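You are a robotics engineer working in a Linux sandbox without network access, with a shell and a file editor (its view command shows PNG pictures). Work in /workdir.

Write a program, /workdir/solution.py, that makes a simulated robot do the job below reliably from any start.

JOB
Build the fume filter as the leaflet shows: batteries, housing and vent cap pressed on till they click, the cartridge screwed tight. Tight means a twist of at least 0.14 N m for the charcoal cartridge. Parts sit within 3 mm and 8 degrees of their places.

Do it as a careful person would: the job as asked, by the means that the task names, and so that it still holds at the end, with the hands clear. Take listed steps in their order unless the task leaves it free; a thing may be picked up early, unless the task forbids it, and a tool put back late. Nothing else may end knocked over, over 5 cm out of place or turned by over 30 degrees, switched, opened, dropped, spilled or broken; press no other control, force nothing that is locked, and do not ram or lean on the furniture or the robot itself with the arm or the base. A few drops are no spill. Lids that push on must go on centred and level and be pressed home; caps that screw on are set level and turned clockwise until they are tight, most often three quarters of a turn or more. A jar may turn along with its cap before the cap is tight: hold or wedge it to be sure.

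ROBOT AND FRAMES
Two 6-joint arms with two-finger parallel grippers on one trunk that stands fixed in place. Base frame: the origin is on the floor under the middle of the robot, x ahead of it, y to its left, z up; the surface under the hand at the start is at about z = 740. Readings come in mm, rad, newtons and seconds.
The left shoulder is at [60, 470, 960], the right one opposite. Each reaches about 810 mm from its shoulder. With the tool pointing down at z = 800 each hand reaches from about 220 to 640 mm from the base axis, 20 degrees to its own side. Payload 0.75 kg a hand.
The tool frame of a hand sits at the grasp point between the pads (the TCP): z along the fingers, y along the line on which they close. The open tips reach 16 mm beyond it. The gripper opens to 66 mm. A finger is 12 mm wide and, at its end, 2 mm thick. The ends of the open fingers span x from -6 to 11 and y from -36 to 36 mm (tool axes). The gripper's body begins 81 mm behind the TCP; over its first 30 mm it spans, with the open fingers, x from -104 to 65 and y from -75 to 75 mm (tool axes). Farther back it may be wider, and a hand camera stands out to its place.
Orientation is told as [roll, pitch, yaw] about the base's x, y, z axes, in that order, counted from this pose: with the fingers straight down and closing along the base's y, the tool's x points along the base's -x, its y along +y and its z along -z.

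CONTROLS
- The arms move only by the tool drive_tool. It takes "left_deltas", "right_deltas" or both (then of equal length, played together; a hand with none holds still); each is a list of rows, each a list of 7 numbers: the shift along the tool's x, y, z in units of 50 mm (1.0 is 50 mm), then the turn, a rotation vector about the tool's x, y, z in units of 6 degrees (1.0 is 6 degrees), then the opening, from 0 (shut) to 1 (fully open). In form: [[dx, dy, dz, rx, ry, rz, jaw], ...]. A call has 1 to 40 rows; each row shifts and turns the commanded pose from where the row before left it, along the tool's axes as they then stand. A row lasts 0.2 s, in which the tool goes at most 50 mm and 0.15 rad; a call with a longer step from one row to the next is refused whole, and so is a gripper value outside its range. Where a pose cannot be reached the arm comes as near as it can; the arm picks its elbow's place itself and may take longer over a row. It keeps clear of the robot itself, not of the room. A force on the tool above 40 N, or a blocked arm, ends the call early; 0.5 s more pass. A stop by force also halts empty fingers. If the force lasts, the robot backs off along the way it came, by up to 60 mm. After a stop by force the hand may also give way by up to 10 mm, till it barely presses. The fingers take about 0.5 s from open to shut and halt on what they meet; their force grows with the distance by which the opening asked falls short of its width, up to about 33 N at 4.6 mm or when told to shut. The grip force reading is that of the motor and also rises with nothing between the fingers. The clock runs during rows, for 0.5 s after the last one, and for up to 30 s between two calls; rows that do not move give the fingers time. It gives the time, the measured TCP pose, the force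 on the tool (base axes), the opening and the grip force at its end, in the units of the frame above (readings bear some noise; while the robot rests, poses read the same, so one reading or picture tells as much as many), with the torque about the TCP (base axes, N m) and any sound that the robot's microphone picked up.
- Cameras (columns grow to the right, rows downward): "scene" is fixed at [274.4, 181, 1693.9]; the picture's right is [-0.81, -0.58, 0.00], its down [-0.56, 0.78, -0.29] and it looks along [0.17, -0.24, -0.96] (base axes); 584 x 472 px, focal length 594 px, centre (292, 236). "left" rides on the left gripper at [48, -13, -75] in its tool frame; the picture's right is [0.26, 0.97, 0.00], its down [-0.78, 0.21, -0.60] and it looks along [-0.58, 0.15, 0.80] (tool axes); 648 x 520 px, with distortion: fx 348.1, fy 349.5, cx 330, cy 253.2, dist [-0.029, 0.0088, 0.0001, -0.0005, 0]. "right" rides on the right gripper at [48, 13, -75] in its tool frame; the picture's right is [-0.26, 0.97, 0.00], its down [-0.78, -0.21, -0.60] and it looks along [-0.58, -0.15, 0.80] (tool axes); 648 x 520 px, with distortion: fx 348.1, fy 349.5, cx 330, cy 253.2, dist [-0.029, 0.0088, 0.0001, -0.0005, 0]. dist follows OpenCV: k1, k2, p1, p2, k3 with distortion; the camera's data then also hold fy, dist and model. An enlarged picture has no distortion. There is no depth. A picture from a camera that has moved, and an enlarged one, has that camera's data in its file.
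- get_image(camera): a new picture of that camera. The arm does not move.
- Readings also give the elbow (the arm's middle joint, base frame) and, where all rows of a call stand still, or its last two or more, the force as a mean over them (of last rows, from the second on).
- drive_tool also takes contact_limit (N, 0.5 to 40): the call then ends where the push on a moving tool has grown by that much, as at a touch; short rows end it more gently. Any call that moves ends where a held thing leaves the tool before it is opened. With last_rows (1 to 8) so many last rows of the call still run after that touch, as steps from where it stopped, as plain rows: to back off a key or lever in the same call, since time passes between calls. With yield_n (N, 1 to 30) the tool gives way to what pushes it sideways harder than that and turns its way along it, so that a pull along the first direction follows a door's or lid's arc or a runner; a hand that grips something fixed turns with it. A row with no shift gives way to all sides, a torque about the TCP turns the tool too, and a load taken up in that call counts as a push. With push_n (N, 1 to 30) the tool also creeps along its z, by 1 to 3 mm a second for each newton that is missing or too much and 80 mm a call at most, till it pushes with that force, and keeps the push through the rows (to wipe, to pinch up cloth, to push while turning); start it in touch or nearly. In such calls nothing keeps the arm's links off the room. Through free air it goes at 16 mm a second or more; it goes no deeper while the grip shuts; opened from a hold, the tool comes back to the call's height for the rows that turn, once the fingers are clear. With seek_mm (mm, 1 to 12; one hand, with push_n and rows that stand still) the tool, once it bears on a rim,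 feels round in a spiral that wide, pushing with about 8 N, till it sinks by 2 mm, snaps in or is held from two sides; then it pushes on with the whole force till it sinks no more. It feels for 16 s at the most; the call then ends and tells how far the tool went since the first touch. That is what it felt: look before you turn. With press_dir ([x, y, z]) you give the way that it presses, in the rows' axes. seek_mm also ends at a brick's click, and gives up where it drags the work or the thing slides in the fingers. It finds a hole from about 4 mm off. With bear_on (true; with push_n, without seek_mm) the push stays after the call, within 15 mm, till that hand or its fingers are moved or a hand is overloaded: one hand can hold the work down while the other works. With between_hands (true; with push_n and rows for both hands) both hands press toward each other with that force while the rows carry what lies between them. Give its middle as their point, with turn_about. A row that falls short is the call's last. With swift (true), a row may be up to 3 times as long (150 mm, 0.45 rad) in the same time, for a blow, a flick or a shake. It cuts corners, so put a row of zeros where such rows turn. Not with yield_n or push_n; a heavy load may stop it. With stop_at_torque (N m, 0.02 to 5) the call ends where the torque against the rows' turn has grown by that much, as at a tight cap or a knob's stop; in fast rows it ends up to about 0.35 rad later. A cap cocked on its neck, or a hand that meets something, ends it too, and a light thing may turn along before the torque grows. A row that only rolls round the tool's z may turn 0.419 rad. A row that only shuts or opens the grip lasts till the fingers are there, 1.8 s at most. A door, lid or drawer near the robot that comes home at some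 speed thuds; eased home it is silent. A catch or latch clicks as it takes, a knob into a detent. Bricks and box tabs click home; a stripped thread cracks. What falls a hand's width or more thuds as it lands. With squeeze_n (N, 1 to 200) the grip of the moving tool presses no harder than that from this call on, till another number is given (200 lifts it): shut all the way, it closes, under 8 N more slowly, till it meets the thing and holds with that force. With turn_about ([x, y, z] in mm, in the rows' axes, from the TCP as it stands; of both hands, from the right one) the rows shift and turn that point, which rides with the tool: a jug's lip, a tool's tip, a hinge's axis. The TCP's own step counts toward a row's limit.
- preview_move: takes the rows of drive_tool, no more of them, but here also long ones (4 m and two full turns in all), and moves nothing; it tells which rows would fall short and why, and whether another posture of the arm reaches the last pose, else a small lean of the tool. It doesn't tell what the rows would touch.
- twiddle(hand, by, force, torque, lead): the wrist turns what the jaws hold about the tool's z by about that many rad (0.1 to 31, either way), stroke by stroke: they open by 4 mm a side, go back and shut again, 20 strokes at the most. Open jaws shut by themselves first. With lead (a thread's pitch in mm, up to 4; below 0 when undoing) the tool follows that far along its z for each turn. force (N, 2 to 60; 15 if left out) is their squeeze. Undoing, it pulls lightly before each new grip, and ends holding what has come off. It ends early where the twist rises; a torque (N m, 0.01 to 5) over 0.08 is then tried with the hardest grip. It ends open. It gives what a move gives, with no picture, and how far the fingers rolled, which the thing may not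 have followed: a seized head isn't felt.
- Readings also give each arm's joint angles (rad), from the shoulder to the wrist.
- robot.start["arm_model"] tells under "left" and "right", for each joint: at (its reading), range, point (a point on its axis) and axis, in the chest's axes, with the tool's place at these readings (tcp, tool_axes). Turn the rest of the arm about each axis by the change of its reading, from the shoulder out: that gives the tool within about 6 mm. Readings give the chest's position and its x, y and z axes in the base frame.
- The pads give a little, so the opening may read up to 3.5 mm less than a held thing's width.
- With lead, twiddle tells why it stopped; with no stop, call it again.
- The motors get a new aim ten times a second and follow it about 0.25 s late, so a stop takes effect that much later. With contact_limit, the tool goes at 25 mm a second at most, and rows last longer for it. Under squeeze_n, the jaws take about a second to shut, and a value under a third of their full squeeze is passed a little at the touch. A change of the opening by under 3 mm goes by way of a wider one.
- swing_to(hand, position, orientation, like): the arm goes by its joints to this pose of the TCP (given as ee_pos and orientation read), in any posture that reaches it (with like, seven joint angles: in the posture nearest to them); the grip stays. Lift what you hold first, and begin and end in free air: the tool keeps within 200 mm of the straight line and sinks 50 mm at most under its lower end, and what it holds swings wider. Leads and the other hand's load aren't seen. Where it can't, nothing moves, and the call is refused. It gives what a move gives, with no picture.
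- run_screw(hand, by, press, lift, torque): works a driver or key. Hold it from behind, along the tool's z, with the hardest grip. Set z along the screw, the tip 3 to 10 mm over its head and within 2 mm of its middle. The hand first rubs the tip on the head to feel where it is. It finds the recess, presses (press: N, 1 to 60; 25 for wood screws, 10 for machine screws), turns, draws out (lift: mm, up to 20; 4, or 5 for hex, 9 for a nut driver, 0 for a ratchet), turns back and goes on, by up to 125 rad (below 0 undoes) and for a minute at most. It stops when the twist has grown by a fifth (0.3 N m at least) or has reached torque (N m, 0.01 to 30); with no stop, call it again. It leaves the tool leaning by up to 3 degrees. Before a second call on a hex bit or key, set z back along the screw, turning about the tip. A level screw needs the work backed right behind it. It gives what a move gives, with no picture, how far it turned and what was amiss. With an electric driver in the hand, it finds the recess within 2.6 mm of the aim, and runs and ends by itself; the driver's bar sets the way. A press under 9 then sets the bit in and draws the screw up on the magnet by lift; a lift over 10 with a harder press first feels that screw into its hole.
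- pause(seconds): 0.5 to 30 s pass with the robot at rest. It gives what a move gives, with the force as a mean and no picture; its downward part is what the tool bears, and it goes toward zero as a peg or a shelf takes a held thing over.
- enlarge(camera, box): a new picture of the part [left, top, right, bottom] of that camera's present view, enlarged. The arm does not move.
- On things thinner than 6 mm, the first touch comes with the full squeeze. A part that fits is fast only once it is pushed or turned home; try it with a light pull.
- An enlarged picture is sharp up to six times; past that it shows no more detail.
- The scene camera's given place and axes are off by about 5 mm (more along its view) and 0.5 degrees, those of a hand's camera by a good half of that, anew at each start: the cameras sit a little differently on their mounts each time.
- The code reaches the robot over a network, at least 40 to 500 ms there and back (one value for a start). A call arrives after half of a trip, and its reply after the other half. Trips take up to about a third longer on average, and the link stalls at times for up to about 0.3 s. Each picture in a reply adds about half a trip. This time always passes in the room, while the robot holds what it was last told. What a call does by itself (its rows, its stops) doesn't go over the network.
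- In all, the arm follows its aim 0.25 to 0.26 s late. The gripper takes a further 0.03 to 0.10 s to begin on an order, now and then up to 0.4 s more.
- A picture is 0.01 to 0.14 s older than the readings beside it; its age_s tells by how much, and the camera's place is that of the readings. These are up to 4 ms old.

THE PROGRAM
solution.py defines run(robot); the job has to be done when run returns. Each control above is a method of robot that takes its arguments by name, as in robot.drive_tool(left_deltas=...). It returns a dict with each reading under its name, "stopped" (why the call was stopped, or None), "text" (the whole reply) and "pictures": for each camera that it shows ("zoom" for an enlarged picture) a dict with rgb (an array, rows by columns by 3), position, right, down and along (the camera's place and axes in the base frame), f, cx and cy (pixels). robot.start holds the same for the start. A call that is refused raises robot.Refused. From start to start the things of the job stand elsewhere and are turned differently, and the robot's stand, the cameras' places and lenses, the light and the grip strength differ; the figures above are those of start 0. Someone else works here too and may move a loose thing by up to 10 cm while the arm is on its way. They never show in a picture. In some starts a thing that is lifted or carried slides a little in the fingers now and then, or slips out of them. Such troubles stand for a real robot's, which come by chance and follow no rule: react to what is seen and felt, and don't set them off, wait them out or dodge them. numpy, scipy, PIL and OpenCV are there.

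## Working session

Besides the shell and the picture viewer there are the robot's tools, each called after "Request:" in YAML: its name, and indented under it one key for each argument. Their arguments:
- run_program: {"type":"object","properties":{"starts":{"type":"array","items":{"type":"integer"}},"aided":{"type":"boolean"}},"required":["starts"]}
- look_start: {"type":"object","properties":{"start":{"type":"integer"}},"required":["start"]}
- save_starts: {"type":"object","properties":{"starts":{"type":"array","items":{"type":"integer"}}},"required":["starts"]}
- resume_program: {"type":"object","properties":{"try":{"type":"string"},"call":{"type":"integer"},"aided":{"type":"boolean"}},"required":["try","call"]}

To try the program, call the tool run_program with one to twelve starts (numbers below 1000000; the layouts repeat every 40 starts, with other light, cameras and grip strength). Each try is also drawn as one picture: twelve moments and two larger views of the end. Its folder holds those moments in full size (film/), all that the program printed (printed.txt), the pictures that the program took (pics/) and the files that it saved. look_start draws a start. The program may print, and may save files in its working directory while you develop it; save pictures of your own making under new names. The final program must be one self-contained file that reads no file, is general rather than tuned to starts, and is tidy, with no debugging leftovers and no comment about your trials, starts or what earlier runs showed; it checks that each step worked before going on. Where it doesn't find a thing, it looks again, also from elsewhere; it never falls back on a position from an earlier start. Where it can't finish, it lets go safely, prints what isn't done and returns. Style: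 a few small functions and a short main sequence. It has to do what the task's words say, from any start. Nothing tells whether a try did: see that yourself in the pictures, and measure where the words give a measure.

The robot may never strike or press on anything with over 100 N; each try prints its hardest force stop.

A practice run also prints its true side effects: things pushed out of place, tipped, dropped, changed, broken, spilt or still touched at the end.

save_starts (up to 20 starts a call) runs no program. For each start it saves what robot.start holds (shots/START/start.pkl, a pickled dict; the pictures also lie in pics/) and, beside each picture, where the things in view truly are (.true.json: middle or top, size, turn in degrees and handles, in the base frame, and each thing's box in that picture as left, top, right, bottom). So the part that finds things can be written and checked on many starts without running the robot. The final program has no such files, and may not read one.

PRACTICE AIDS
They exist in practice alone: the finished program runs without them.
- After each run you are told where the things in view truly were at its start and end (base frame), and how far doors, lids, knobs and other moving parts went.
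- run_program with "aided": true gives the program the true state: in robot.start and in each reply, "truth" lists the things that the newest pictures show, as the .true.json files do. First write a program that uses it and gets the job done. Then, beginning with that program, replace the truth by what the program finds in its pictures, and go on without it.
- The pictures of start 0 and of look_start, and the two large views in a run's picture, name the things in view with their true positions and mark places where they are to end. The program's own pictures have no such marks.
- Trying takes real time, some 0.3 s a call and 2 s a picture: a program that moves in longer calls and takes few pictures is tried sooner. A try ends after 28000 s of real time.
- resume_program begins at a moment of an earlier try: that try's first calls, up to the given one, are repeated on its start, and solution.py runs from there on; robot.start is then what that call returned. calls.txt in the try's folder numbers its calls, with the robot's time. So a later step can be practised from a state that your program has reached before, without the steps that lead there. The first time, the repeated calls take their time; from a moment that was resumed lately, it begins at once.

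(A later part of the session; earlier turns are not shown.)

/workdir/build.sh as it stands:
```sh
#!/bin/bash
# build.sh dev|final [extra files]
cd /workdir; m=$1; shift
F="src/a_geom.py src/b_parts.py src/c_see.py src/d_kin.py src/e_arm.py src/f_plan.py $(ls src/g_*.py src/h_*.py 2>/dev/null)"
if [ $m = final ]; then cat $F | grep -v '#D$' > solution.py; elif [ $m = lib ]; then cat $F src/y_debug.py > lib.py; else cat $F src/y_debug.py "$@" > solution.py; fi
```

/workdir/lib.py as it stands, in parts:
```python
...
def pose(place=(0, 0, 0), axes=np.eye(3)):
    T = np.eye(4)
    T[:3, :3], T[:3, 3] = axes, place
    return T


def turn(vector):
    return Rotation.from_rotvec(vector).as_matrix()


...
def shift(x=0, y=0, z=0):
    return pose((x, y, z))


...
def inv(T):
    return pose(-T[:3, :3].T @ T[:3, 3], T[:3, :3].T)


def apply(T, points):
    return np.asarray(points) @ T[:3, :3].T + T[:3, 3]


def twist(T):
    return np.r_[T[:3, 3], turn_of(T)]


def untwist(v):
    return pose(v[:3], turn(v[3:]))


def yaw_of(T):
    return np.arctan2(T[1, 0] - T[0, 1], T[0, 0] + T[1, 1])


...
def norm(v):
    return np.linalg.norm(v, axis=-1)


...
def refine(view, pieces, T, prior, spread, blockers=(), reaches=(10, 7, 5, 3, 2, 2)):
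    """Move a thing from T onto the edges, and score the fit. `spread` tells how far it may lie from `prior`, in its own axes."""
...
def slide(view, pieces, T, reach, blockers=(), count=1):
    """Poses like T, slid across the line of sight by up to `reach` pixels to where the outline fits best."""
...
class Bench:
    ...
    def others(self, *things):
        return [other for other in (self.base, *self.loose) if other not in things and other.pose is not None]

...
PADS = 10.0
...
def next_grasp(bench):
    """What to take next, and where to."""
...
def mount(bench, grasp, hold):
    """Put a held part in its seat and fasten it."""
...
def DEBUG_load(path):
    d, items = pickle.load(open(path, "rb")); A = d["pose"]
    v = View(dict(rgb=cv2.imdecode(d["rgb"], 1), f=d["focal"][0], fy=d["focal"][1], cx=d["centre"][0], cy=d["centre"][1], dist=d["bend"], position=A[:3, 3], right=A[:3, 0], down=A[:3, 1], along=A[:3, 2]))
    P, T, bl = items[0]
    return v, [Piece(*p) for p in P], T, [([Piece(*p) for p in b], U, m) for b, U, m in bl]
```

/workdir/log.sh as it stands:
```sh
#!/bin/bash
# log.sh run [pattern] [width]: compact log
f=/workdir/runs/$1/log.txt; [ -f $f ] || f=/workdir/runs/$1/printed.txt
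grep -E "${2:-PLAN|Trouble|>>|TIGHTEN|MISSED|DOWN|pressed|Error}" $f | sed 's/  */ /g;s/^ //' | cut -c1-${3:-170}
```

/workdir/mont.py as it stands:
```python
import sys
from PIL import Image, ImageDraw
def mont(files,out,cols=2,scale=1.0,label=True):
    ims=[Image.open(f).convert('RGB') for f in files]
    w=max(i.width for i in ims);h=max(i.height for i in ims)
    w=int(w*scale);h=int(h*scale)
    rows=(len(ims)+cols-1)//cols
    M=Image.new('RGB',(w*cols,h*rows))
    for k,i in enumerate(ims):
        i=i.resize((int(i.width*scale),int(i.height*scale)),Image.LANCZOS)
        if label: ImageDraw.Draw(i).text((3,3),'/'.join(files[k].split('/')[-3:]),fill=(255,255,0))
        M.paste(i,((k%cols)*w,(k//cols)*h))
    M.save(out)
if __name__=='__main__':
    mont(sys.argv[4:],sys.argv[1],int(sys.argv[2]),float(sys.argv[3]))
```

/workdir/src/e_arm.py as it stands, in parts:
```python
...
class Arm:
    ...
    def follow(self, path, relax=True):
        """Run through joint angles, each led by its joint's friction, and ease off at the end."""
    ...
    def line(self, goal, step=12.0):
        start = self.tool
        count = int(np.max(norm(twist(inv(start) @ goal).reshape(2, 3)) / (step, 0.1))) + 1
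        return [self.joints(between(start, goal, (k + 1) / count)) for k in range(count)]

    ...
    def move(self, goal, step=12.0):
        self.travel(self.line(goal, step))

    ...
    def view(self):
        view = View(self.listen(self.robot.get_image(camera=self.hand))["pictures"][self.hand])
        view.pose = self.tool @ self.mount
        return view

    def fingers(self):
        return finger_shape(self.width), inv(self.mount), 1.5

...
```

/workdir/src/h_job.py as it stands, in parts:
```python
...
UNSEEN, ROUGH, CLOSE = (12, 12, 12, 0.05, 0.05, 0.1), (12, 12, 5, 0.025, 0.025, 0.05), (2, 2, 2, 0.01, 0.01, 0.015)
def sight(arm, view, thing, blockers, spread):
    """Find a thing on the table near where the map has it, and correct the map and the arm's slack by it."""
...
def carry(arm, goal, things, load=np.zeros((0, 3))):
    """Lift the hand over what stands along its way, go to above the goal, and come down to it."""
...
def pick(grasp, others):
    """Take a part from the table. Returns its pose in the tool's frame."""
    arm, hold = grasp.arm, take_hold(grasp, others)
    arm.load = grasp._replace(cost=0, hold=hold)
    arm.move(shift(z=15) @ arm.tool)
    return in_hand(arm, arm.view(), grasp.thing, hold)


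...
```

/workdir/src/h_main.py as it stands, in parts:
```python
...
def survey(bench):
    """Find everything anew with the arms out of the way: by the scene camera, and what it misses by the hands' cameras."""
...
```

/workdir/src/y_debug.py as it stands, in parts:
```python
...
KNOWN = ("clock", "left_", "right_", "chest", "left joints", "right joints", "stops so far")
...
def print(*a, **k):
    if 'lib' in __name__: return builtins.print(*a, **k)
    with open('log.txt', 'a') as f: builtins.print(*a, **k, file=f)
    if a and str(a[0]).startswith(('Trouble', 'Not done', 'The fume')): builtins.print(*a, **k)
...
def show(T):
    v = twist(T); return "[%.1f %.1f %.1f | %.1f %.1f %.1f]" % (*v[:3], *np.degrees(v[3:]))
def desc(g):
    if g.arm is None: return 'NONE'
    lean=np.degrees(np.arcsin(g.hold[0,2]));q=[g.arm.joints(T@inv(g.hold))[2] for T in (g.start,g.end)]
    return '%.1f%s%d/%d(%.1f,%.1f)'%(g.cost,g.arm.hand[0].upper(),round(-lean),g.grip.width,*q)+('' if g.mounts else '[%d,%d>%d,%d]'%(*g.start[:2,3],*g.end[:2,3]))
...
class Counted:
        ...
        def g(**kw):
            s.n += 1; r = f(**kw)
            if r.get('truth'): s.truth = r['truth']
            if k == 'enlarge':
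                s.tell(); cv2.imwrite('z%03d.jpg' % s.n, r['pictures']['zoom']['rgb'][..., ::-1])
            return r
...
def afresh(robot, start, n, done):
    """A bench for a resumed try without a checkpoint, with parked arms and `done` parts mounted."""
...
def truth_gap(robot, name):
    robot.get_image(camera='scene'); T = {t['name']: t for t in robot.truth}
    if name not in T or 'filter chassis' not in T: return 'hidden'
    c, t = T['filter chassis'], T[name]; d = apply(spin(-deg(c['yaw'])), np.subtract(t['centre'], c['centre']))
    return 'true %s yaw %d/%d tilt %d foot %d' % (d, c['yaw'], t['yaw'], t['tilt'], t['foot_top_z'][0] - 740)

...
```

Request:
resume_program:
  try: "030_start12"
  call: 159
  aided: true

```text
start 12: the program ran to its end; ended at 352 s after 30 calls; force stops 0; side effects: fume shell is still touched; picture: runs/031_start12/film.png
truly, at the start (base frame, mm): filter chassis middle [495.0, -88.0, 750.0], turned -163.0 degrees; filter fan middle [441.0, 157.0, 750.0], turned 101.0 degrees; dust filter middle [295.0, 66.0, 750.0], turned -106.0 degrees; battery pack middle [356.0, -127.0, 751.0], turned -15.0 degrees; battery pack middle [534.0, 14.0, 751.0], turned 9.0 degrees; filter housing middle [575.0, 155.0, 760.0], turned 85.0 degrees; charcoal cartridge middle [370.0, 95.0, 768.0], turned 71.0 degrees; vent cap middle [303.0, -201.0, 752.0], turned -83.0 degrees; locating cone middle [338.0, 287.0, 748.0], turned 90.0 degrees; pouring gate middle [430.0, 303.0, 749.0], turned -70.0 degrees; locating cone middle [350.0, 341.0, 748.0], turned 90.0 degrees; printed tram middle [438.0, 375.0, 751.0], turned -98.0 degrees; locating cone middle [338.0, 395.0, 748.0], turned 90.0 degrees; parting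 bed middle [533.0, 355.0, 751.0], turned -87.0 degrees; filter leaflet middle [748.0, 17.0, 873.0], turned -87.0 degrees
truly, at the end (base frame, mm): filter chassis middle [493.0, -187.0, 750.0], turned -164.0 degrees; filter fan middle [493.0, -187.0, 761.0], turned 106.0 degrees; dust filter middle [295.0, 66.0, 750.0], turned -106.0 degrees; battery pack middle [536.0, -175.0, 763.0], turned 16.0 degrees; battery pack middle [450.0, -199.0, 762.0], turned 16.0 degrees; filter housing middle [501.0, -185.0, 774.0], turned 16.0 degrees; charcoal cartridge middle [370.0, 95.0, 768.0], turned 71.0 degrees; vent cap middle [303.0, -201.0, 752.0], turned -83.0 degrees; locating cone middle [338.0, 395.0, 748.0], turned 90.0 degrees; locating cone middle [350.0, 341.0, 748.0], turned 90.0 degrees; printed tram middle [438.0, 375.0, 751.0], turned -98.0 degrees; locating cone middle [338.0, 287.0, 748.0], turned 90.0 degrees; filter leaflet middle [748.0, 17.0, 873.0], turned -87.0 degrees; pouring gate middle [430.0, 303.0, 749.0], turned -70.0 degrees; short mould wall middle [319.0, 755.0, 773.0], turned -90.0 degrees; short mould wall middle [365.0, 755.0, 773.0], turned -90.0 degrees
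```

```bash
cd /workdir && grep -v "found\|TRUTH" runs/031_start12/log.txt | sed 's/  */ /g' | cut -c1-330 | tail -42 | grep -v "^left_\|^chest\|^left j"
```

```text
 #2 sight housing 1.00 moved [0.3 0.4 0.0 | 0.0 0.0 0.0] slack [0.0 0.0 -3.1 | -1.4 0.9 -1.1]
 reach housing 37 [-5.4 -0.5 -6.2 | 0.2 1.1 -0.0]
 #3 sight housing 1.00 moved [0.5 0.0 0.0 | 0.0 0.0 0.0] slack [0.0 -0.0 -3.6 | -1.4 1.0 -1.1]
 reach housing 37 [-0.8 0.7 -3.7 | -0.1 0.3 -0.0]
 #4 sight housing 0.99 moved [-0.4 0.1 0.0 | 0.0 0.0 0.0] slack [0.0 -0.0 -3.4 | -1.3 1.1 -1.1]
 reach housing 0 [-1.2 1.2 -1.8 | 0.2 0.2 -0.0]
 gripped 55.0 32.9
 #5 held housing 0.95 change [-0.0 -0.1 0.0 | -0.1 0.0 0.1] width 55.0
 vantage [-30.1 -80.7 -31.6 | 0.1 -0.3 -0.2]
 #6 held housing 0.86 change [-0.0 -0.0 -0.0 | -0.0 -0.0 -0.1] width 55.0
 #7 sight chassis 0.70 moved [5.5 -3.8 0.0 | 0.0 0.0 0.0] slack [0.0 -0.0 -3.6 | -0.6 0.7 -0.9]
 line_up [0.1 -0.3 13.6 | 0.0 0.2 -0.1]
SEAT yaw 15.791689169269219 true [-0.4 2.2 35. ] yaw -164/16 tilt 1 foot 24
NEAR [-0.0 -0.2 9.7 | 0.1 0.0 -0.1] [-1.1, -1.0, 5.6] true [-0.4 2.2 32. ] yaw -164/16 tilt 1 foot 21
clock: 349.8
right_ee_pos: [500.8, -179.9, 781.7]
right_orientation: [0.002, -0.15, 0.295]
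right_contact_force: [6.7, 5.1, 2.0]
right_mean force: [-2.68, -1.69, 10.85]
right_wrist_torque: [0.05, -0.13, -0.06]
right_gripper_width: 55.0
right_grasp_force: 33.2
right_joint angles: [0.599, 0.742, 0.0, 1.398, -0.058, 0.859, 0.335]
right_elbow: [264.3, -331.8, 1141.1]
right joints allow a turn about the tool's z of: [2.618, -3.316]
the right tool went since the first touch: [5.7, 4.3, -7.2]
stopped in row 3 (right hand): it sank and bears again, or is held from two sides; the commanded pose is now the measured one
 >> 349.8 right ['the right tool went since the first touch: [5.7, 4.3, -7.2]', 'stopped in row 3 (right hand): it sank and bears again, or is held from two sides; the commanded pose is now the measured one']
SEEK [7.5 2.7 2.4 | -0.4 0.0 0.2] true [-8.2 0.3 24. ] yaw -164/16 tilt 3 foot 11
PAUSE [7.5 2.5 2.1 | -0.4 -0.1 0.4] [6.1, 4.4, 0.5]
 #8 held housing 0.85 change [-0.5 -0.1 0.3 | 0.0 1.8 0.0] width 55.0
```

```bash
cd /workdir && cat > x1.py <<'EOF'


def run(robot):
    bench = afresh(robot, 12, 159, 3); robot = bench.robot
    survey(bench); g = next_grasp(bench); print("PLAN", desc(g))
    arm, thing, base = g.arm, g.thing, bench.base
    seat = inv(base.pose) @ g.end; others = bench.others(thing, base)
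    def at(x, y, z): return base.pose @ seat @ shift(x, y, z) @ inv(g.hold)
    def see(tag, spread=CLOSE):
        sight(arm, arm.view(), base, [arm.fingers()], spread)
        T = ref[0] if ref else base.pose @ seat
        if not ref: ref.append(T)
        print("\nRES", tag, show(inv(T) @ base.pose @ seat), "slack", show(pose(arm.slack_place, arm.slack_axes)))
    ref = []
    carry(arm, at(0, 0, 50), [base, *others]); sight(arm, arm.view(), base, [arm.fingers()], UNSEEN)
    arm.move(at(0, 0, 14)); see("down")
    for o in ((0, 40, 14), (0, -40, 14), (30, 0, 14), (-30, 0, 14), (-20, 80, 50), (-20, -80, 50)):
        arm.move(at(*o)); see("at %s" % (o,), ROUGH)
        arm.move(at(0, 0, max(o[2] - 15, 14)));arm.move(at(0, 0, 14)); see("  back", ROUGH)
    keep = base.pose, arm.slack_place, arm.slack_axes
    arm.move(at(0, 0, 60))
    hold = pick(g, bench.others(thing))
    base.pose, arm.slack_place, arm.slack_axes = keep
    carry(arm, base.pose @ seat @ shift(0, 0, 30) @ inv(hold), [base, *others], apply(hold, thing.pieces[0].points))
    for _ in range(3):
        arm.move(base.pose @ seat @ shift(0, 0, 14) @ inv(hold), 8)
        print("RES line", show(inv(base.pose @ seat) @ arm.tool @ hold), truth_gap(robot, 'filter housing'))
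    for z in (9, 5, 1):
        arm.follow(arm.line(base.pose @ seat @ shift(0, 0, z) @ inv(hold), 2.5), relax=False)
        print("RES", z, show(inv(base.pose @ seat) @ arm.tool @ hold), arm.reply[arm.hand + "_contact_force"], truth_gap(robot, 'filter housing'))
    print("RES seat yaw", np.degrees(yaw_of(g.end)))
EOF
./build.sh dev x1.py
```

```text
(no output)
```

Request:
resume_program:
  try: "030_start12"
  call: 159
  aided: true

```text
start 12: the program ran to its end; ended at 402 s after 68 calls; force stops 0; side effects: fume shell is still touched; picture: runs/032_start12/film.png
truly, at the start (base frame, mm): filter chassis middle [495.0, -88.0, 750.0], turned -163.0 degrees; filter fan middle [441.0, 157.0, 750.0], turned 101.0 degrees; dust filter middle [295.0, 66.0, 750.0], turned -106.0 degrees; battery pack middle [356.0, -127.0, 751.0], turned -15.0 degrees; battery pack middle [534.0, 14.0, 751.0], turned 9.0 degrees; filter housing middle [575.0, 155.0, 760.0], turned 85.0 degrees; charcoal cartridge middle [370.0, 95.0, 768.0], turned 71.0 degrees; vent cap middle [303.0, -201.0, 752.0], turned -83.0 degrees; locating cone middle [338.0, 287.0, 748.0], turned 90.0 degrees; pouring gate middle [430.0, 303.0, 749.0], turned -70.0 degrees; locating cone middle [350.0, 341.0, 748.0], turned 90.0 degrees; printed tram middle [438.0, 375.0, 751.0], turned -98.0 degrees; locating cone middle [338.0, 395.0, 748.0], turned 90.0 degrees; parting bed middle [533.0, 355.0, 751.0], turned -87.0 degrees; filter leaflet middle [748.0, 17.0, 873.0], turned -87.0 degrees
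truly, at the end (base frame, mm): filter chassis middle [493.0, -176.0, 750.0], turned -161.0 degrees; filter fan middle [493.0, -176.0, 761.0], turned 108.0 degrees; dust filter middle [295.0, 66.0, 750.0], turned -106.0 degrees; battery pack middle [536.0, -162.0, 763.0], turned 19.0 degrees; battery pack middle [451.0, -191.0, 762.0], turned 19.0 degrees; filter housing middle [493.0, -177.0, 772.0], turned 19.0 degrees; charcoal cartridge middle [370.0, 95.0, 768.0], turned 71.0 degrees; vent cap middle [303.0, -201.0, 752.0], turned -83.0 degrees; locating cone middle [338.0, 395.0, 748.0], turned 90.0 degrees; locating cone middle [350.0, 341.0, 748.0], turned 90.0 degrees; printed tram middle [438.0, 375.0, 751.0], turned -98.0 degrees; locating cone middle [338.0, 287.0, 748.0], turned 90.0 degrees; filter leaflet middle [748.0, 17.0, 873.0], turned -87.0 degrees; pouring gate middle [430.0, 303.0, 749.0], turned -70.0 degrees; short mould wall middle [319.0, 755.0, 773.0], turned -90.0 degrees; short mould wall middle [365.0, 755.0, 773.0], turned -90.0 degrees
```

```bash
cd /workdir; ./log.sh 032_start12 "RES|>>|Trouble"; ./log.sh 030_start9 "PLAN|Trouble|sight chassis" 100 | grep -B2 Trouble | grep -v "^--" | cut -c1-90
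```

```text
RES down [0.0 0.0 0.0 | 0.0 0.0 0.0] slack [0.0 0.0 -2.7 | -0.5 1.8 -1.2]
RES at (0, 40, 14) [2.1 11.1 0.0 | 0.0 0.0 0.0] slack [-0.0 0.0 -3.3 | -1.0 1.3 -4.1]
RES back [3.0 9.9 0.0 | 0.0 0.0 0.0] slack [0.0 0.0 -2.7 | -0.7 1.8 -4.3]
RES at (0, -40, 14) [5.3 9.6 0.0 | 0.0 0.0 0.0] slack [-0.0 0.0 -2.9 | -0.7 1.6 -4.3]
RES back [3.1 11.0 0.0 | 0.0 0.0 0.0] slack [-0.0 -0.0 -2.9 | -0.6 1.8 -4.2]
RES at (30, 0, 14) [2.7 12.2 0.0 | 0.0 0.0 0.0] slack [0.0 0.0 -3.4 | -0.4 2.3 -4.0]
RES back [2.8 10.3 0.0 | 0.0 0.0 0.0] slack [0.0 0.0 -2.7 | -0.6 1.7 -4.2]
RES at (-30, 0, 14) [3.3 8.8 0.0 | 0.0 0.0 0.0] slack [0.0 0.0 -2.8 | -0.8 1.5 -4.2]
RES back [3.0 10.3 0.0 | 0.0 0.0 0.0] slack [-0.0 0.0 -3.0 | -0.6 1.8 -4.2]
RES at (-20, 80, 50) [-1.4 10.0 0.0 | 0.0 0.0 0.0] slack [0.0 0.0 -3.5 | -1.0 0.9 -4.0]
RES back [3.0 10.2 0.0 | 0.0 0.0 0.0] slack [0.0 0.0 -2.7 | -0.7 1.7 -4.2]
RES at (-20, -80, 50) [7.9 8.6 0.0 | 0.0 0.0 0.0] slack [0.0 0.0 -2.8 | -0.4 1.4 -4.2]
RES back [2.8 10.6 0.0 | 0.0 0.0 0.0] slack [0.0 -0.0 -2.8 | -0.6 1.8 -4.2]
RES line [0.6 -0.1 14.0 | -0.1 -0.1 0.1] true [ 0. 0. 35.] yaw -161/19 tilt 1 foot 24
RES line [0.2 -0.1 13.8 | -0.1 -0.1 0.0] true [ 0. 0. 34.] yaw -161/19 tilt 1 foot 24
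RES line [-0.4 0.9 14.1 | 0.4 0.2 0.0] true [ 0.6 -1.3 35. ] yaw -161/19 tilt 0 foot 24
RES 9 [-0.2 -0.6 8.9 | -0.1 0.1 -0.1] [-2.2, -1.8, 3.8] true [ 0.3 0.9 30. ] yaw -161/19 tilt 1 foot 19
RES 5 [0.2 -0.6 5.3 | -0.2 -0.0 0.0] [-2.0, -1.0, 2.9] true [ 0.3 0.9 26. ] yaw -161/19 tilt 1 foot 15
RES 1 [0.3 -0.5 1.3 | -0.2 0.1 0.0] [-4.6, -3.2, 5.1] true [ 0.3 0.9 22. ] yaw -161/19 tilt 1 foot 11
RES seat yaw 15.778724325907831
PLAN fan 0.6L8/40(1.6,1.3) True 3
#6Trouble: the chassis is not where it was
PLAN fan 0.5L8/40(2.0,1.3) True 31
#14Trouble: the chassis is not where it was
PLAN fan 0.5L8/40(2.0,1.4) True 59
#22Trouble: the chassis is not where it was
PLAN fan 0.5L8/40(2.0,1.4) True 87
#29Trouble: the chassis is not where it was
PLAN fan 0.5L8/40(2.0,1.4) True 113
#36Trouble: the chassis is not where it was
#104 sight chassis 0.64 moved [0.2 0.1 0.0 | 0.0 0.0 -0.0] slack [-0.0 0.0 0.5 | -0.3 2.4 
PLAN housing 2.7L16/56(0.8,1.4) True 282
#112Trouble: the chassis is not where it was
PLAN housing 0.7L8/56(1.4,1.3) True 312
#119Trouble: the chassis is not where it was
```

```bash
cd /workdir && ./log.sh 030_start9 "." 120 | grep -v found | sed -n 4,16p | cut -c1-110; R=runs/030_start9; python mont.py m.png 3 0.7 $R/d006* $R/d022* $R/d112* $R/d119* runs/030_start11/d008* runs/030_start11/d010*
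```

```text
PLAN fan 0.6L8/40(1.6,1.3) True 3
#1 sight fan 0.95 moved [-12.2 -19.5 0.0 | 0.0 0.0 0.0] slack [0.0 0.0 -0.8 | -1.3 1.9 4.2]
#2 sight fan 0.92 moved [-0.5 -0.6 0.0 | 0.0 0.0 0.0] slack [0.0 0.0 -0.6 | -1.4 2.0 4.4]
reach fan 18 [0.2 0.1 1.1 | -0.1 0.1 0.2]
#3 sight fan 0.83 moved [0.2 -0.1 0.0 | 0.0 0.0 0.0] slack [0.0 0.0 -0.3 | -1.3 1.8 4.5]
reach fan 0 [-0.9 1.3 -1.2 | 0.3 0.2 0.3]
gripped 38.6 29.9
#4 held fan 0.84 change [-0.2 0.1 -0.2 | 0.0 0.7 -0.0] width 38.6
vantage [-24.0 1.0 -7.8 | -0.2 0.4 0.1]
#5 held fan 0.79 change [0.0 -0.0 -0.0 | -0.0 0.1 -0.0] width 38.6
#6Trouble: the chassis is not where it was
TRUTH 20 chas 341,7,0 y-2; fan 348,6,60 y87 TILT1; dust 399,208,0 y-4; batt 539,-87,0 y111; batt 461,-114,0 y8
#7 held fan 0.82 change [-0.2 0.0 -0.2 | 0.0 0.7 -0.0] width 38.6
```

View /workdir/m.png

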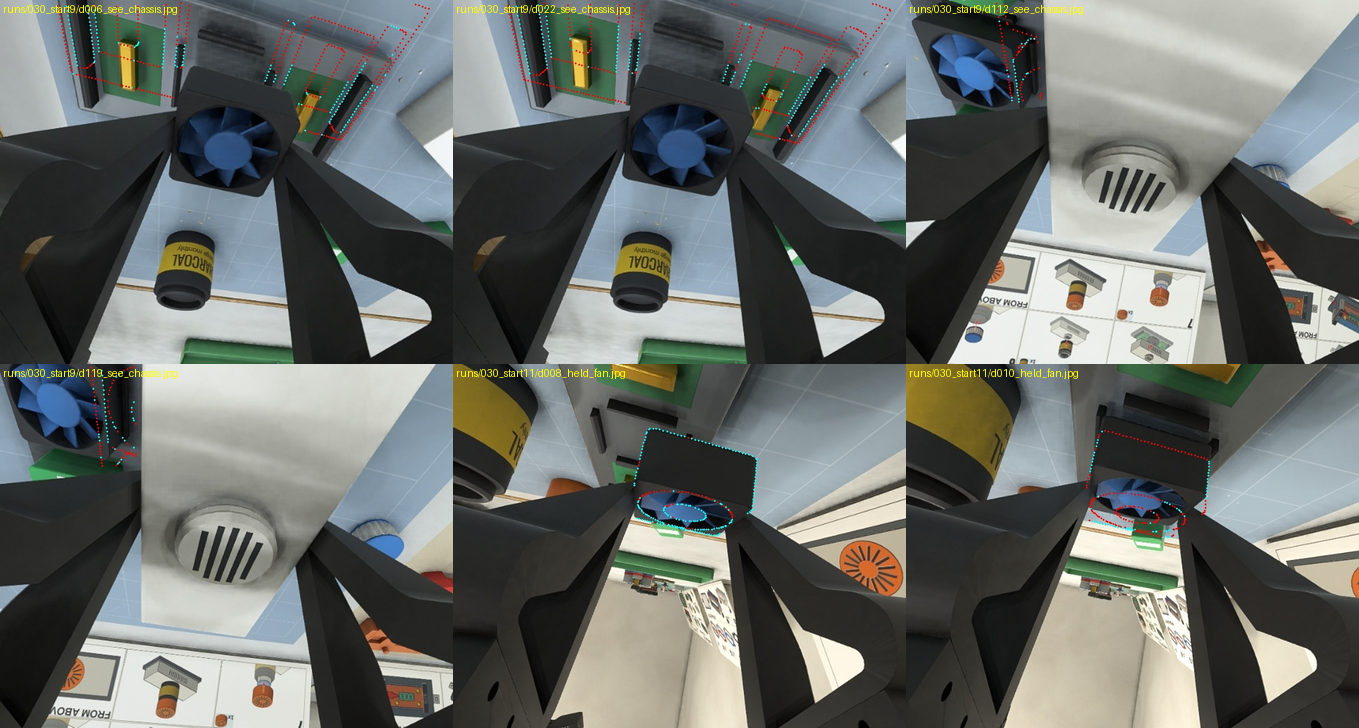

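```bash
cd /workdir && ./build.sh lib && cat > t2.py <<'E'
from lib import *
v,P,T,bl=DEBUG_load('runs/030_start11/e010.pkl'); mount=inv(bl[0][1]); hold=mount@T
pads = inv(hold) @ shift(z=PADS)
axes = np.array([twist(pads @ untwist(x) @ inv(pads)) for x in np.eye(6) * 1e-3]).T * 1e3
wide=axes @ np.diag(np.square([6,1.2,6,.006,.2,.006])) @ axes.T
cam=inv(mount)
def turned(a): return cam@shift(z=PADS)@pose(axes=turn((0,a,0)))@shift(z=-PADS)@hold
for name,starts in (('old',[T]+slide(v,P,T,40,bl,2)),('turns',[U for a in (0,-.2,.2) for U in [turned(a)]+slide(v,P,turned(a),40,bl,2)])):
    for s in starts:
        U,sc=refine(v,P,s,T,wide,bl); print(name,'%.2f'%sc,show(shift(z=-PADS)@mount@U@inv(hold)@shift(z=PADS)))
E
python t2.py; grep -h "held" runs/029*/log.txt runs/030*/log.txt | sed 's/.*held //' | awk '{n=$1; if($2=="filter"||$2=="cap"){s=$3}else{s=$2}; print n, s}' | grep -v "thing\|the" | python -c "
import sys,collections,numpy as np
D=collections.defaultdict(list)
for l in sys.stdin:
    a,b=l.split()
    try: D[a].append(float(b))
    except: pass
for k,v in D.items(): print(k,len(v),np.percentile(v,[0,2,10,25,50]).round(2))"; grep -H "held" runs/029*/log.txt runs/030*/log.txt | python -c "
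import sys,re,numpy as np
for l in sys.stdin:
    m=re.search(r'runs/(\S+)/log.txt: *#(\d+) +held (.*?) (-?\d\.\d\d) change \[(.*)\|(.*)\]',l)
    if m:
        t=np.array(m[5].split(),float);r=np.array(m[6].split(),float)
        if (np.linalg.norm(t)>1.5 or np.linalg.norm(r[:2])>2.5) and m[3]!='housing': print(m[1],m[2],m[3],m[4],t,r)
"
```

```text
old 0.27 [0.0 0.0 -0.1 | 0.0 -0.4 -0.0]
old 0.70 [4.0 -0.0 4.4 | 0.0 0.5 -0.0]
old 0.70 [4.0 -0.0 4.4 | 0.0 0.5 -0.0]
turns 0.27 [0.0 0.0 -0.1 | 0.0 -0.4 -0.0]
turns 0.70 [4.0 -0.0 4.4 | 0.0 0.5 -0.0]
turns 0.70 [4.0 -0.0 4.4 | 0.0 0.5 -0.0]
turns 0.29 [1.6 0.2 -3.3 | 0.0 -14.6 -0.0]
turns 0.42 [3.7 -0.0 3.3 | -0.0 -4.7 0.0]
turns 0.57 [4.6 -0.1 3.5 | 0.1 -0.2 0.0]
turns 0.30 [-1.3 0.0 3.0 | 0.0 17.8 -0.0]
turns 0.39 [2.5 0.2 5.2 | -0.0 4.5 0.0]
turns 0.33 [2.3 0.3 4.9 | -0.0 6.5 0.0]
fan 135 [0.25 0.3  0.33 0.62 0.69]
battery 228 [0.66 0.74 0.83 0.91 0.96]
housing 98 [0.08 0.08 0.11 0.77 0.83]
cartridge 124 [0.53 0.63 0.67 0.71 0.73]
dust 102 [0.57 0.6  0.72 0.82 0.86]
vent 94 [0.89 0.94 0.96 0.96 0.99]
029_start0 9 fan 0.74 [-2.3 -0.2  2.1] [-0.   2.4  0.1]
029_start10 121 dust filter 0.85 [ 0.1  0.1 -3.3] [ 0.  -0.4 -0. ]
030_start12 176 vent cap 0.93 [ 0.7 -0.   0.1] [-0.3 -3.  -0.6]
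030_start12 186 vent cap 0.89 [0.6 0.  0.1] [-0.1 -3.1 -0.7]
030_start14 5 fan 0.81 [ 1.   0.  -5.7] [ 0.  -2.6 -0. ]
030_start18 88 cartridge 0.73 [-2.  -0.   0.1] [-0.1  3.5  1.2]
030_start7 75 cartridge 0.69 [-1.4  0.3 -0.1] [0.5 2.9 0. ]
030_start8 34 battery 0.95 [ -0.7   0.1 -12.3] [ 0.1  0.1 -0. ]
030_start8 41 battery 0.88 [-1.7  0.   0.2] [0.  1.6 0. ]
```

```bash
cd /workdir && ./log.sh 030_start18 "PLAN|line_up|DOWN|sight chassis|held" 130 | awk '/PLAN cartridge/{p=1} /PLAN dust/{p=0} p' | sed 's/moved//;s/0.0 | 0.0 0.0 -*0.0//;s/slack .-*0.0 -*0.0//;s/width.*//' | cut -c1-90 | head -34; ./log.sh 030_start12 "PLAN|line_up|DOWN|lie" 130 | awk '/PLAN vent/{p=1} p' | head; R=runs/030_start18; python mont.py m.png 3 0.7 $R/d086* $R/d087* $R/d088* $R/d089* runs/030_start12/d175* runs/030_start12/d177*
```

```text
PLAN cartridge 0.4L0/50(1.8,1.2) True 238
#79 held cartridge 0.65 change [-0.0 -0.1 -0.0 | -0.1 -0.0 0.3] 
#80 held cartridge 0.72 change [-0.0 0.0 -0.0 | -0.0 -0.0 0.1] 
#81 sight chassis 0.99  [4.6 5.9 ]  -0.8 | -0.9 1.4 4.5]
#82 held cartridge 0.72 change [0.0 -0.0 -0.0 | -0.0 0.0 0.7] 
#83 sight chassis 0.70  [0.1 -0.9 ]  1.3 | -1.0 1.6 4.5]
line_up [-0.5 -0.8 15.3 | -0.4 0.2 0.7]
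#84 held cartridge 0.72 change [0.0 -0.0 -0.0 | -0.0 -0.0 0.5] 
#85 sight chassis 0.69  [0.0 0.1 ]  1.7 | -1.0 1.6 4.6]
line_up [-0.9 0.4 13.5 | -0.1 0.2 0.6]
#86 held cartridge 0.73 change [-0.0 0.0 0.0 | -0.0 -0.0 0.1] 
#87 sight chassis 0.72  [0.0 -0.1 ]  1.9 | -1.0 1.6 4.7]
line_up [0.3 -0.7 12.4 | -0.1 -0.2 0.2]
#88 held cartridge 0.73 change [-2.0 -0.0 0.1 | -0.1 3.5 1.2] 
#89 sight chassis 0.71  [0.0 -0.2 ]  1.9 | -1.0 1.6 4.7]
DOWN cartridge [2.6 -0.5 9.4 | 0.0 2.3 1.3] [-1.8, -0.4, 10.8]
#90 held cartridge 0.71 change [-1.4 -0.1 0.1 | -0.1 2.1 1.3] 
#91 sight chassis 0.71  [-0.0 -0.0 ]  1.5 | -1.0 1.6 4.8]
line_up [-0.9 0.2 16.0 | 0.0 1.9 1.3]
#92 held cartridge 0.73 change [-0.1 -0.0 -0.0 | -0.1 0.1 0.9] 
#93 sight chassis 0.99  [-0.2 1.3 ]  -0.5 | -1.4 1.9 4.7]
line_up [-1.5 1.3 9.9 | -0.6 0.2 0.7]
#94 held cartridge 0.73 change [0.0 -0.0 -0.0 | -0.0 -0.0 0.1] 
#95 sight chassis 1.00  [-0.1 0.6 ]  -0.5 | -1.7 2.2 4.5]
line_up [0.0 -0.2 12.7 | -0.4 0.1 -0.2]
#96 held cartridge 0.72 change [-0.9 -0.1 0.1 | -0.1 1.5 -0.5] 
#97 sight chassis 1.00  [-0.1 0.1 ]  -0.8 | -2.0 2.4 4.6]
DOWN cartridge [3.2 1.4 7.4 | -0.4 0.6 -0.6] [1.2, -0.5, 10.5]
#98 held cartridge 0.71 change [-0.1 -0.0 -0.0 | -0.1 0.3 -0.3] 
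#99 sight chassis 1.00  [-0.1 0.7 ]  -1.0 | -2.3 2.8 4.5]
line_up [1.0 0.2 14.4 | -0.6 0.1 -0.2]
#100 held cartridge 0.71 change [-0.0 -0.0 -0.0 | -0.0 0.0 0.1] 
#101 sight chassis 1.00  [-0.0 0.6 ]  -1.3 | -2.6 3.0 4.7]
line_up [0.8 1.8 12.3 | -0.2 -0.0 0.0]
PLAN vent cap 0.1R0/50(2.0,1.2) True 675
line_up [-3.7 0.7 18.1 | -0.0 -0.6 -0.2]
line_up [-2.5 0.4 16.6 | -0.2 -3.2 -0.4]
line_up [-4.8 0.2 10.7 | -0.1 0.3 -0.1]
line_up [-4.0 0.9 7.1 | 0.2 0.7 -0.2]
line_up [-3.8 0.1 7.5 | -0.1 0.7 0.2]
line_up [-3.2 0.2 8.0 | 0.2 0.7 0.0]
DOWN vent cap [-2.3 0.2 4.5 | 0.0 -2.8 -0.6] [-3.2, -1.2, 12.3]
#189 lie vent cap 0.98 [0.8 -0.4 0.2 | 0.2 0.7 -1.0]
```

View /workdir/m.png

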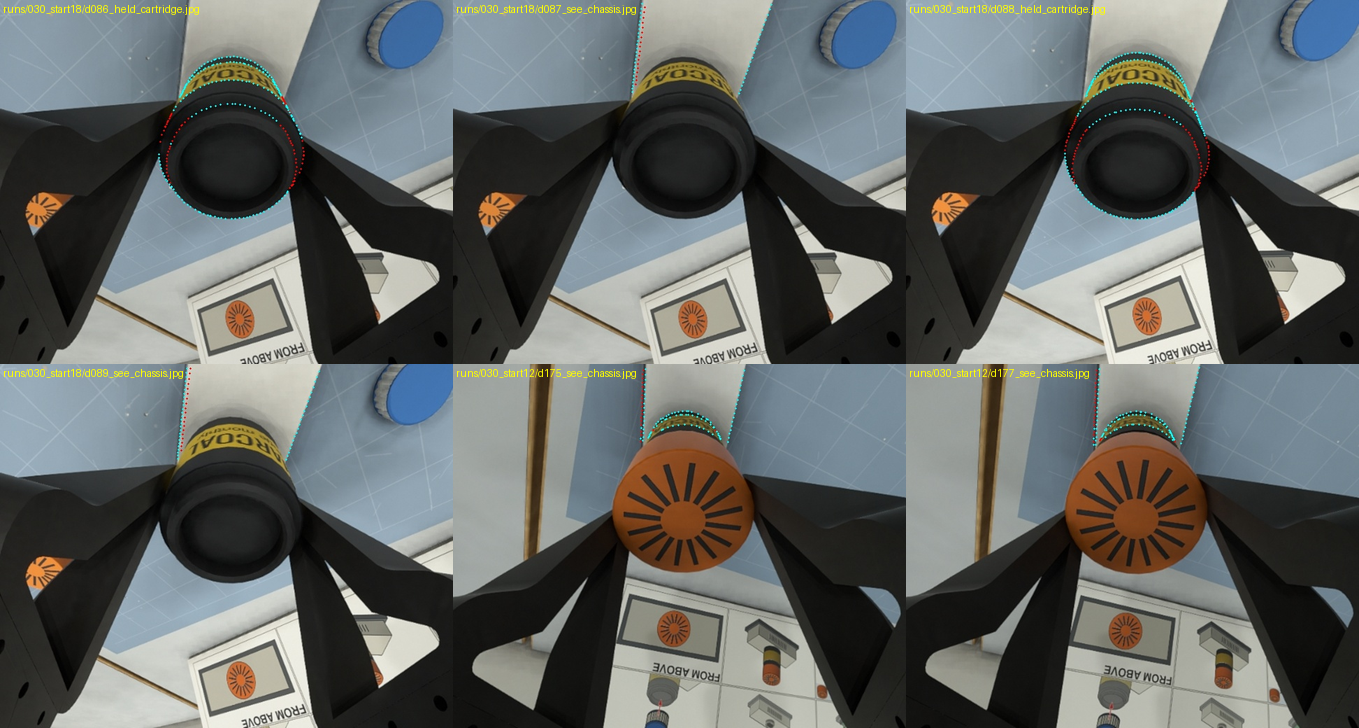

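```bash
cd /workdir && n=$(grep -n " 1113.2 s" runs/030_start12/calls.txt | cut -d: -f1); echo $n; sed -n "$((n-3)),$((n+2))p" runs/030_start12/calls.txt; grep "1113.2" runs/030_start12/log.txt | cut -c1-400; ./log.sh 030_start12 "reach (dust|vent)" | head -14; cat > x1.py <<'EOF'


def run(robot):
    keys = ("right_ee_pos", "right_orientation", "right_joint angles", "right_wrist_torque", "right_contact_force")
    def tell(r): print("RES", *[r[k] for k in keys], [l for l in r["text"].split("\n") if not l.startswith(KNOWN)])
    tell(robot.start)
    tell(robot.drive_tool(right_deltas=[[0, 0, 0, 0, 0, 0, 1]] * 3, squeeze_n=200))
    tell(robot.drive_tool(right_deltas=[[0, 0, 0, 0, 0, 0, 1]] * 3))
    r = robot.drive_tool(right_deltas=[[0, 0, -0.5, 0, 0, 0, 1]] * 3); tell(r)
    for k in range(2):
        r = robot.swing_to(hand="right", position=r["right_ee_pos"], orientation=r["right_orientation"], like=r["right_joint angles"]); tell(r)
        r = robot.drive_tool(right_deltas=[[0, 0, 0, 0, 0, 0, 1]] * 3); tell(r)
    print("RES", robot.preview_move(right_deltas=[[0, 0, -0.2, 0, 0, 0, 1]])["text"])
    print("RES", robot.preview_move(right_deltas=[[0, 0, -15, 0, 0, 0, 1]])["text"])
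EOF
./build.sh dev x1.py
```

```text
631
628 1108.5 s drive_tool
629 1109.8 s drive_tool
630 1111.2 s drive_tool
631 1113.2 s drive_tool
632 1115.3 s drive_tool
633 1117.0 s drive_tool
      >> 1113.2 right ["right hand out of reach, approached as far as the arm can: row 1 (row 1: the arm can't take that pose from this posture; short by 0.0 mm and 0.052 rad)"]
reach dust filter 16 [-7.2 -2.2 -12.8 | -0.9 0.3 0.3]
reach dust filter 16 [-4.8 -0.6 -10.0 | -0.5 0.0 0.1]
reach dust filter 16 [-5.3 -1.7 -9.9 | -0.5 0.1 0.1]
reach dust filter 16 [-4.7 0.2 -9.4 | -0.1 0.1 0.5]
reach dust filter 0 [-3.1 -1.2 -7.0 | -0.4 0.2 0.2]
reach dust filter 0 [-2.8 -0.2 -6.5 | -0.2 0.1 0.2]
reach dust filter 0 [-2.5 1.2 -5.4 | 0.2 0.2 -0.2]
reach dust filter 0 [-0.8 -0.3 -3.4 | -0.1 -0.1 -0.0]
reach vent cap 23 [1.9 -0.7 -3.9 | -0.3 0.3 -0.3]
reach vent cap 0 [2.6 0.3 -5.0 | 0.0 0.4 -0.2]
reach vent cap 0 [3.4 -0.0 -3.3 | -0.0 0.0 -0.1]
reach vent cap 0 [2.7 -0.9 -2.4 | -0.1 0.0 0.2]
reach vent cap 0 [-0.1 -0.6 -0.7 | -0.1 0.1 -0.1]
```

Request:
resume_program:
  try: "030_start12"
  call: 630

```text
start 12: the program ran to its end; ended at 1121 s after 9 calls; force stops 0; side effects: none; picture: runs/033_start12/film.png
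truly, at the start (base frame, mm): filter chassis middle [495.0, -88.0, 750.0], turned -163.0 degrees; filter fan middle [441.0, 157.0, 750.0], turned 101.0 degrees; dust filter middle [295.0, 66.0, 750.0], turned -106.0 degrees; battery pack middle [356.0, -127.0, 751.0], turned -15.0 degrees; battery pack middle [534.0, 14.0, 751.0], turned 9.0 degrees; filter housing middle [575.0, 155.0, 760.0], turned 85.0 degrees; charcoal cartridge middle [370.0, 95.0, 768.0], turned 71.0 degrees; vent cap middle [303.0, -201.0, 752.0], turned -83.0 degrees; locating cone middle [338.0, 287.0, 748.0], turned 90.0 degrees; pouring gate middle [430.0, 303.0, 749.0], turned -70.0 degrees; locating cone middle [350.0, 341.0, 748.0], turned 90.0 degrees; printed tram middle [438.0, 375.0, 751.0], turned -98.0 degrees; locating cone middle [338.0, 395.0, 748.0], turned 90.0 degrees; parting bed middle [533.0, 355.0, 751.0], turned -87.0 degrees; filter leaflet middle [748.0, 17.0, 873.0], turned -87.0 degrees
truly, at the end (base frame, mm): filter chassis middle [490.0, -189.0, 750.0], turned -165.0 degrees; dust filter middle [295.0, 66.0, 750.0], turned -106.0 degrees; filter housing middle [490.0, -189.0, 771.0], turned 15.0 degrees; charcoal cartridge middle [490.0, -189.0, 812.0], turned 17.0 degrees; vent cap middle [303.0, -201.0, 752.0], turned -83.0 degrees; locating cone middle [338.0, 395.0, 748.0], turned 90.0 degrees; locating cone middle [350.0, 341.0, 748.0], turned 90.0 degrees; printed tram middle [438.0, 375.0, 751.0], turned -98.0 degrees; locating cone middle [338.0, 287.0, 748.0], turned 90.0 degrees; pouring gate middle [430.0, 303.0, 749.0], turned -70.0 degrees; short mould wall middle [319.0, 755.0, 773.0], turned -90.0 degrees; filter leaflet middle [748.0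, 17.0, 873.0], turned -87.0 degrees; short mould wall middle [365.0, 755.0, 773.0], turned -90.0 degrees; parting bed middle [533.0, 355.0, 751.0], turned -87.0 degrees; long mould wall middle [411.0, 755.0, 773.0], turned -90.0 degrees; slotted block middle [388.0, 755.0, 749.0], turned -90.0 degrees
```

```bash
cd /workdir; cut -c1-420 runs/033_start12/log.txt
```

```text
RES [489.3, -185.7, 826.0] [0.023, -0.035, 0.286] [0.579, 0.686, 0.0, 1.328, 0.014, 1.087, 0.286] [-0.24, 0.1, 0.55] [4.6, 1.9, 11.2] []
RES [489.3, -185.8, 826.2] [0.023, -0.035, 0.286] [0.581, 0.686, 0.0, 1.328, 0.014, 1.089, 0.288] [0.07, -0.07, 0.0] [-1.6, -1.5, -1.0] ["right hand out of reach, approached as far as the arm can: row 1 (row 1: the arm can't take that pose from this posture; short by 0.0 mm and 0.052 rad)"]
RES [489.3, -185.7, 826.3] [0.023, -0.035, 0.286] [0.581, 0.686, 0.0, 1.328, 0.014, 1.089, 0.288] [0.09, -0.1, -0.02] [-2.7, -1.5, 0.3] []
RES [477.3, -193.4, 866.8] [0.014, -0.005, 0.286] [0.579, 0.6, 0.0, 1.335, 0.012, 1.197, 0.288] [0.12, -0.12, -0.02] [0.2, 0.3, -5.0] []
RES [477.0, -193.5, 865.6] [0.012, 0.0, 0.286] [0.581, 0.604, 0.0, 1.335, 0.014, 1.199, 0.288] [0.04, -0.03, 0.01] [0.4, -1.0, 2.7] []
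RES [476.3, -193.9, 863.1] [0.012, 0.005, 0.286] [0.581, 0.609, 0.0, 1.335, 0.014, 1.199, 0.288] [0.04, -0.01, 0.02] [-1.5, -1.0, 2.2] []
RES [475.7, -194.4, 860.2] [0.011, 0.009, 0.286] [0.581, 0.613, 0.0, 1.337, 0.014, 1.197, 0.288] [0.04, -0.08, 0.01] [-1.3, -0.9, 2.5] []
RES [475.5, -194.5, 859.7] [0.011, 0.011, 0.286] [0.581, 0.614, 0.0, 1.337, 0.014, 1.199, 0.288] [0.05, -0.08, 0.0] [-1.8, -1.0, 1.6] []
RES every row is in reach
RES right hand would fall short: row 1 (row 1: joint 5 at its end (1 is at the shoulder); short by 507.0 mm and 0.0 rad; no clear posture reaches the last pose from here)
```

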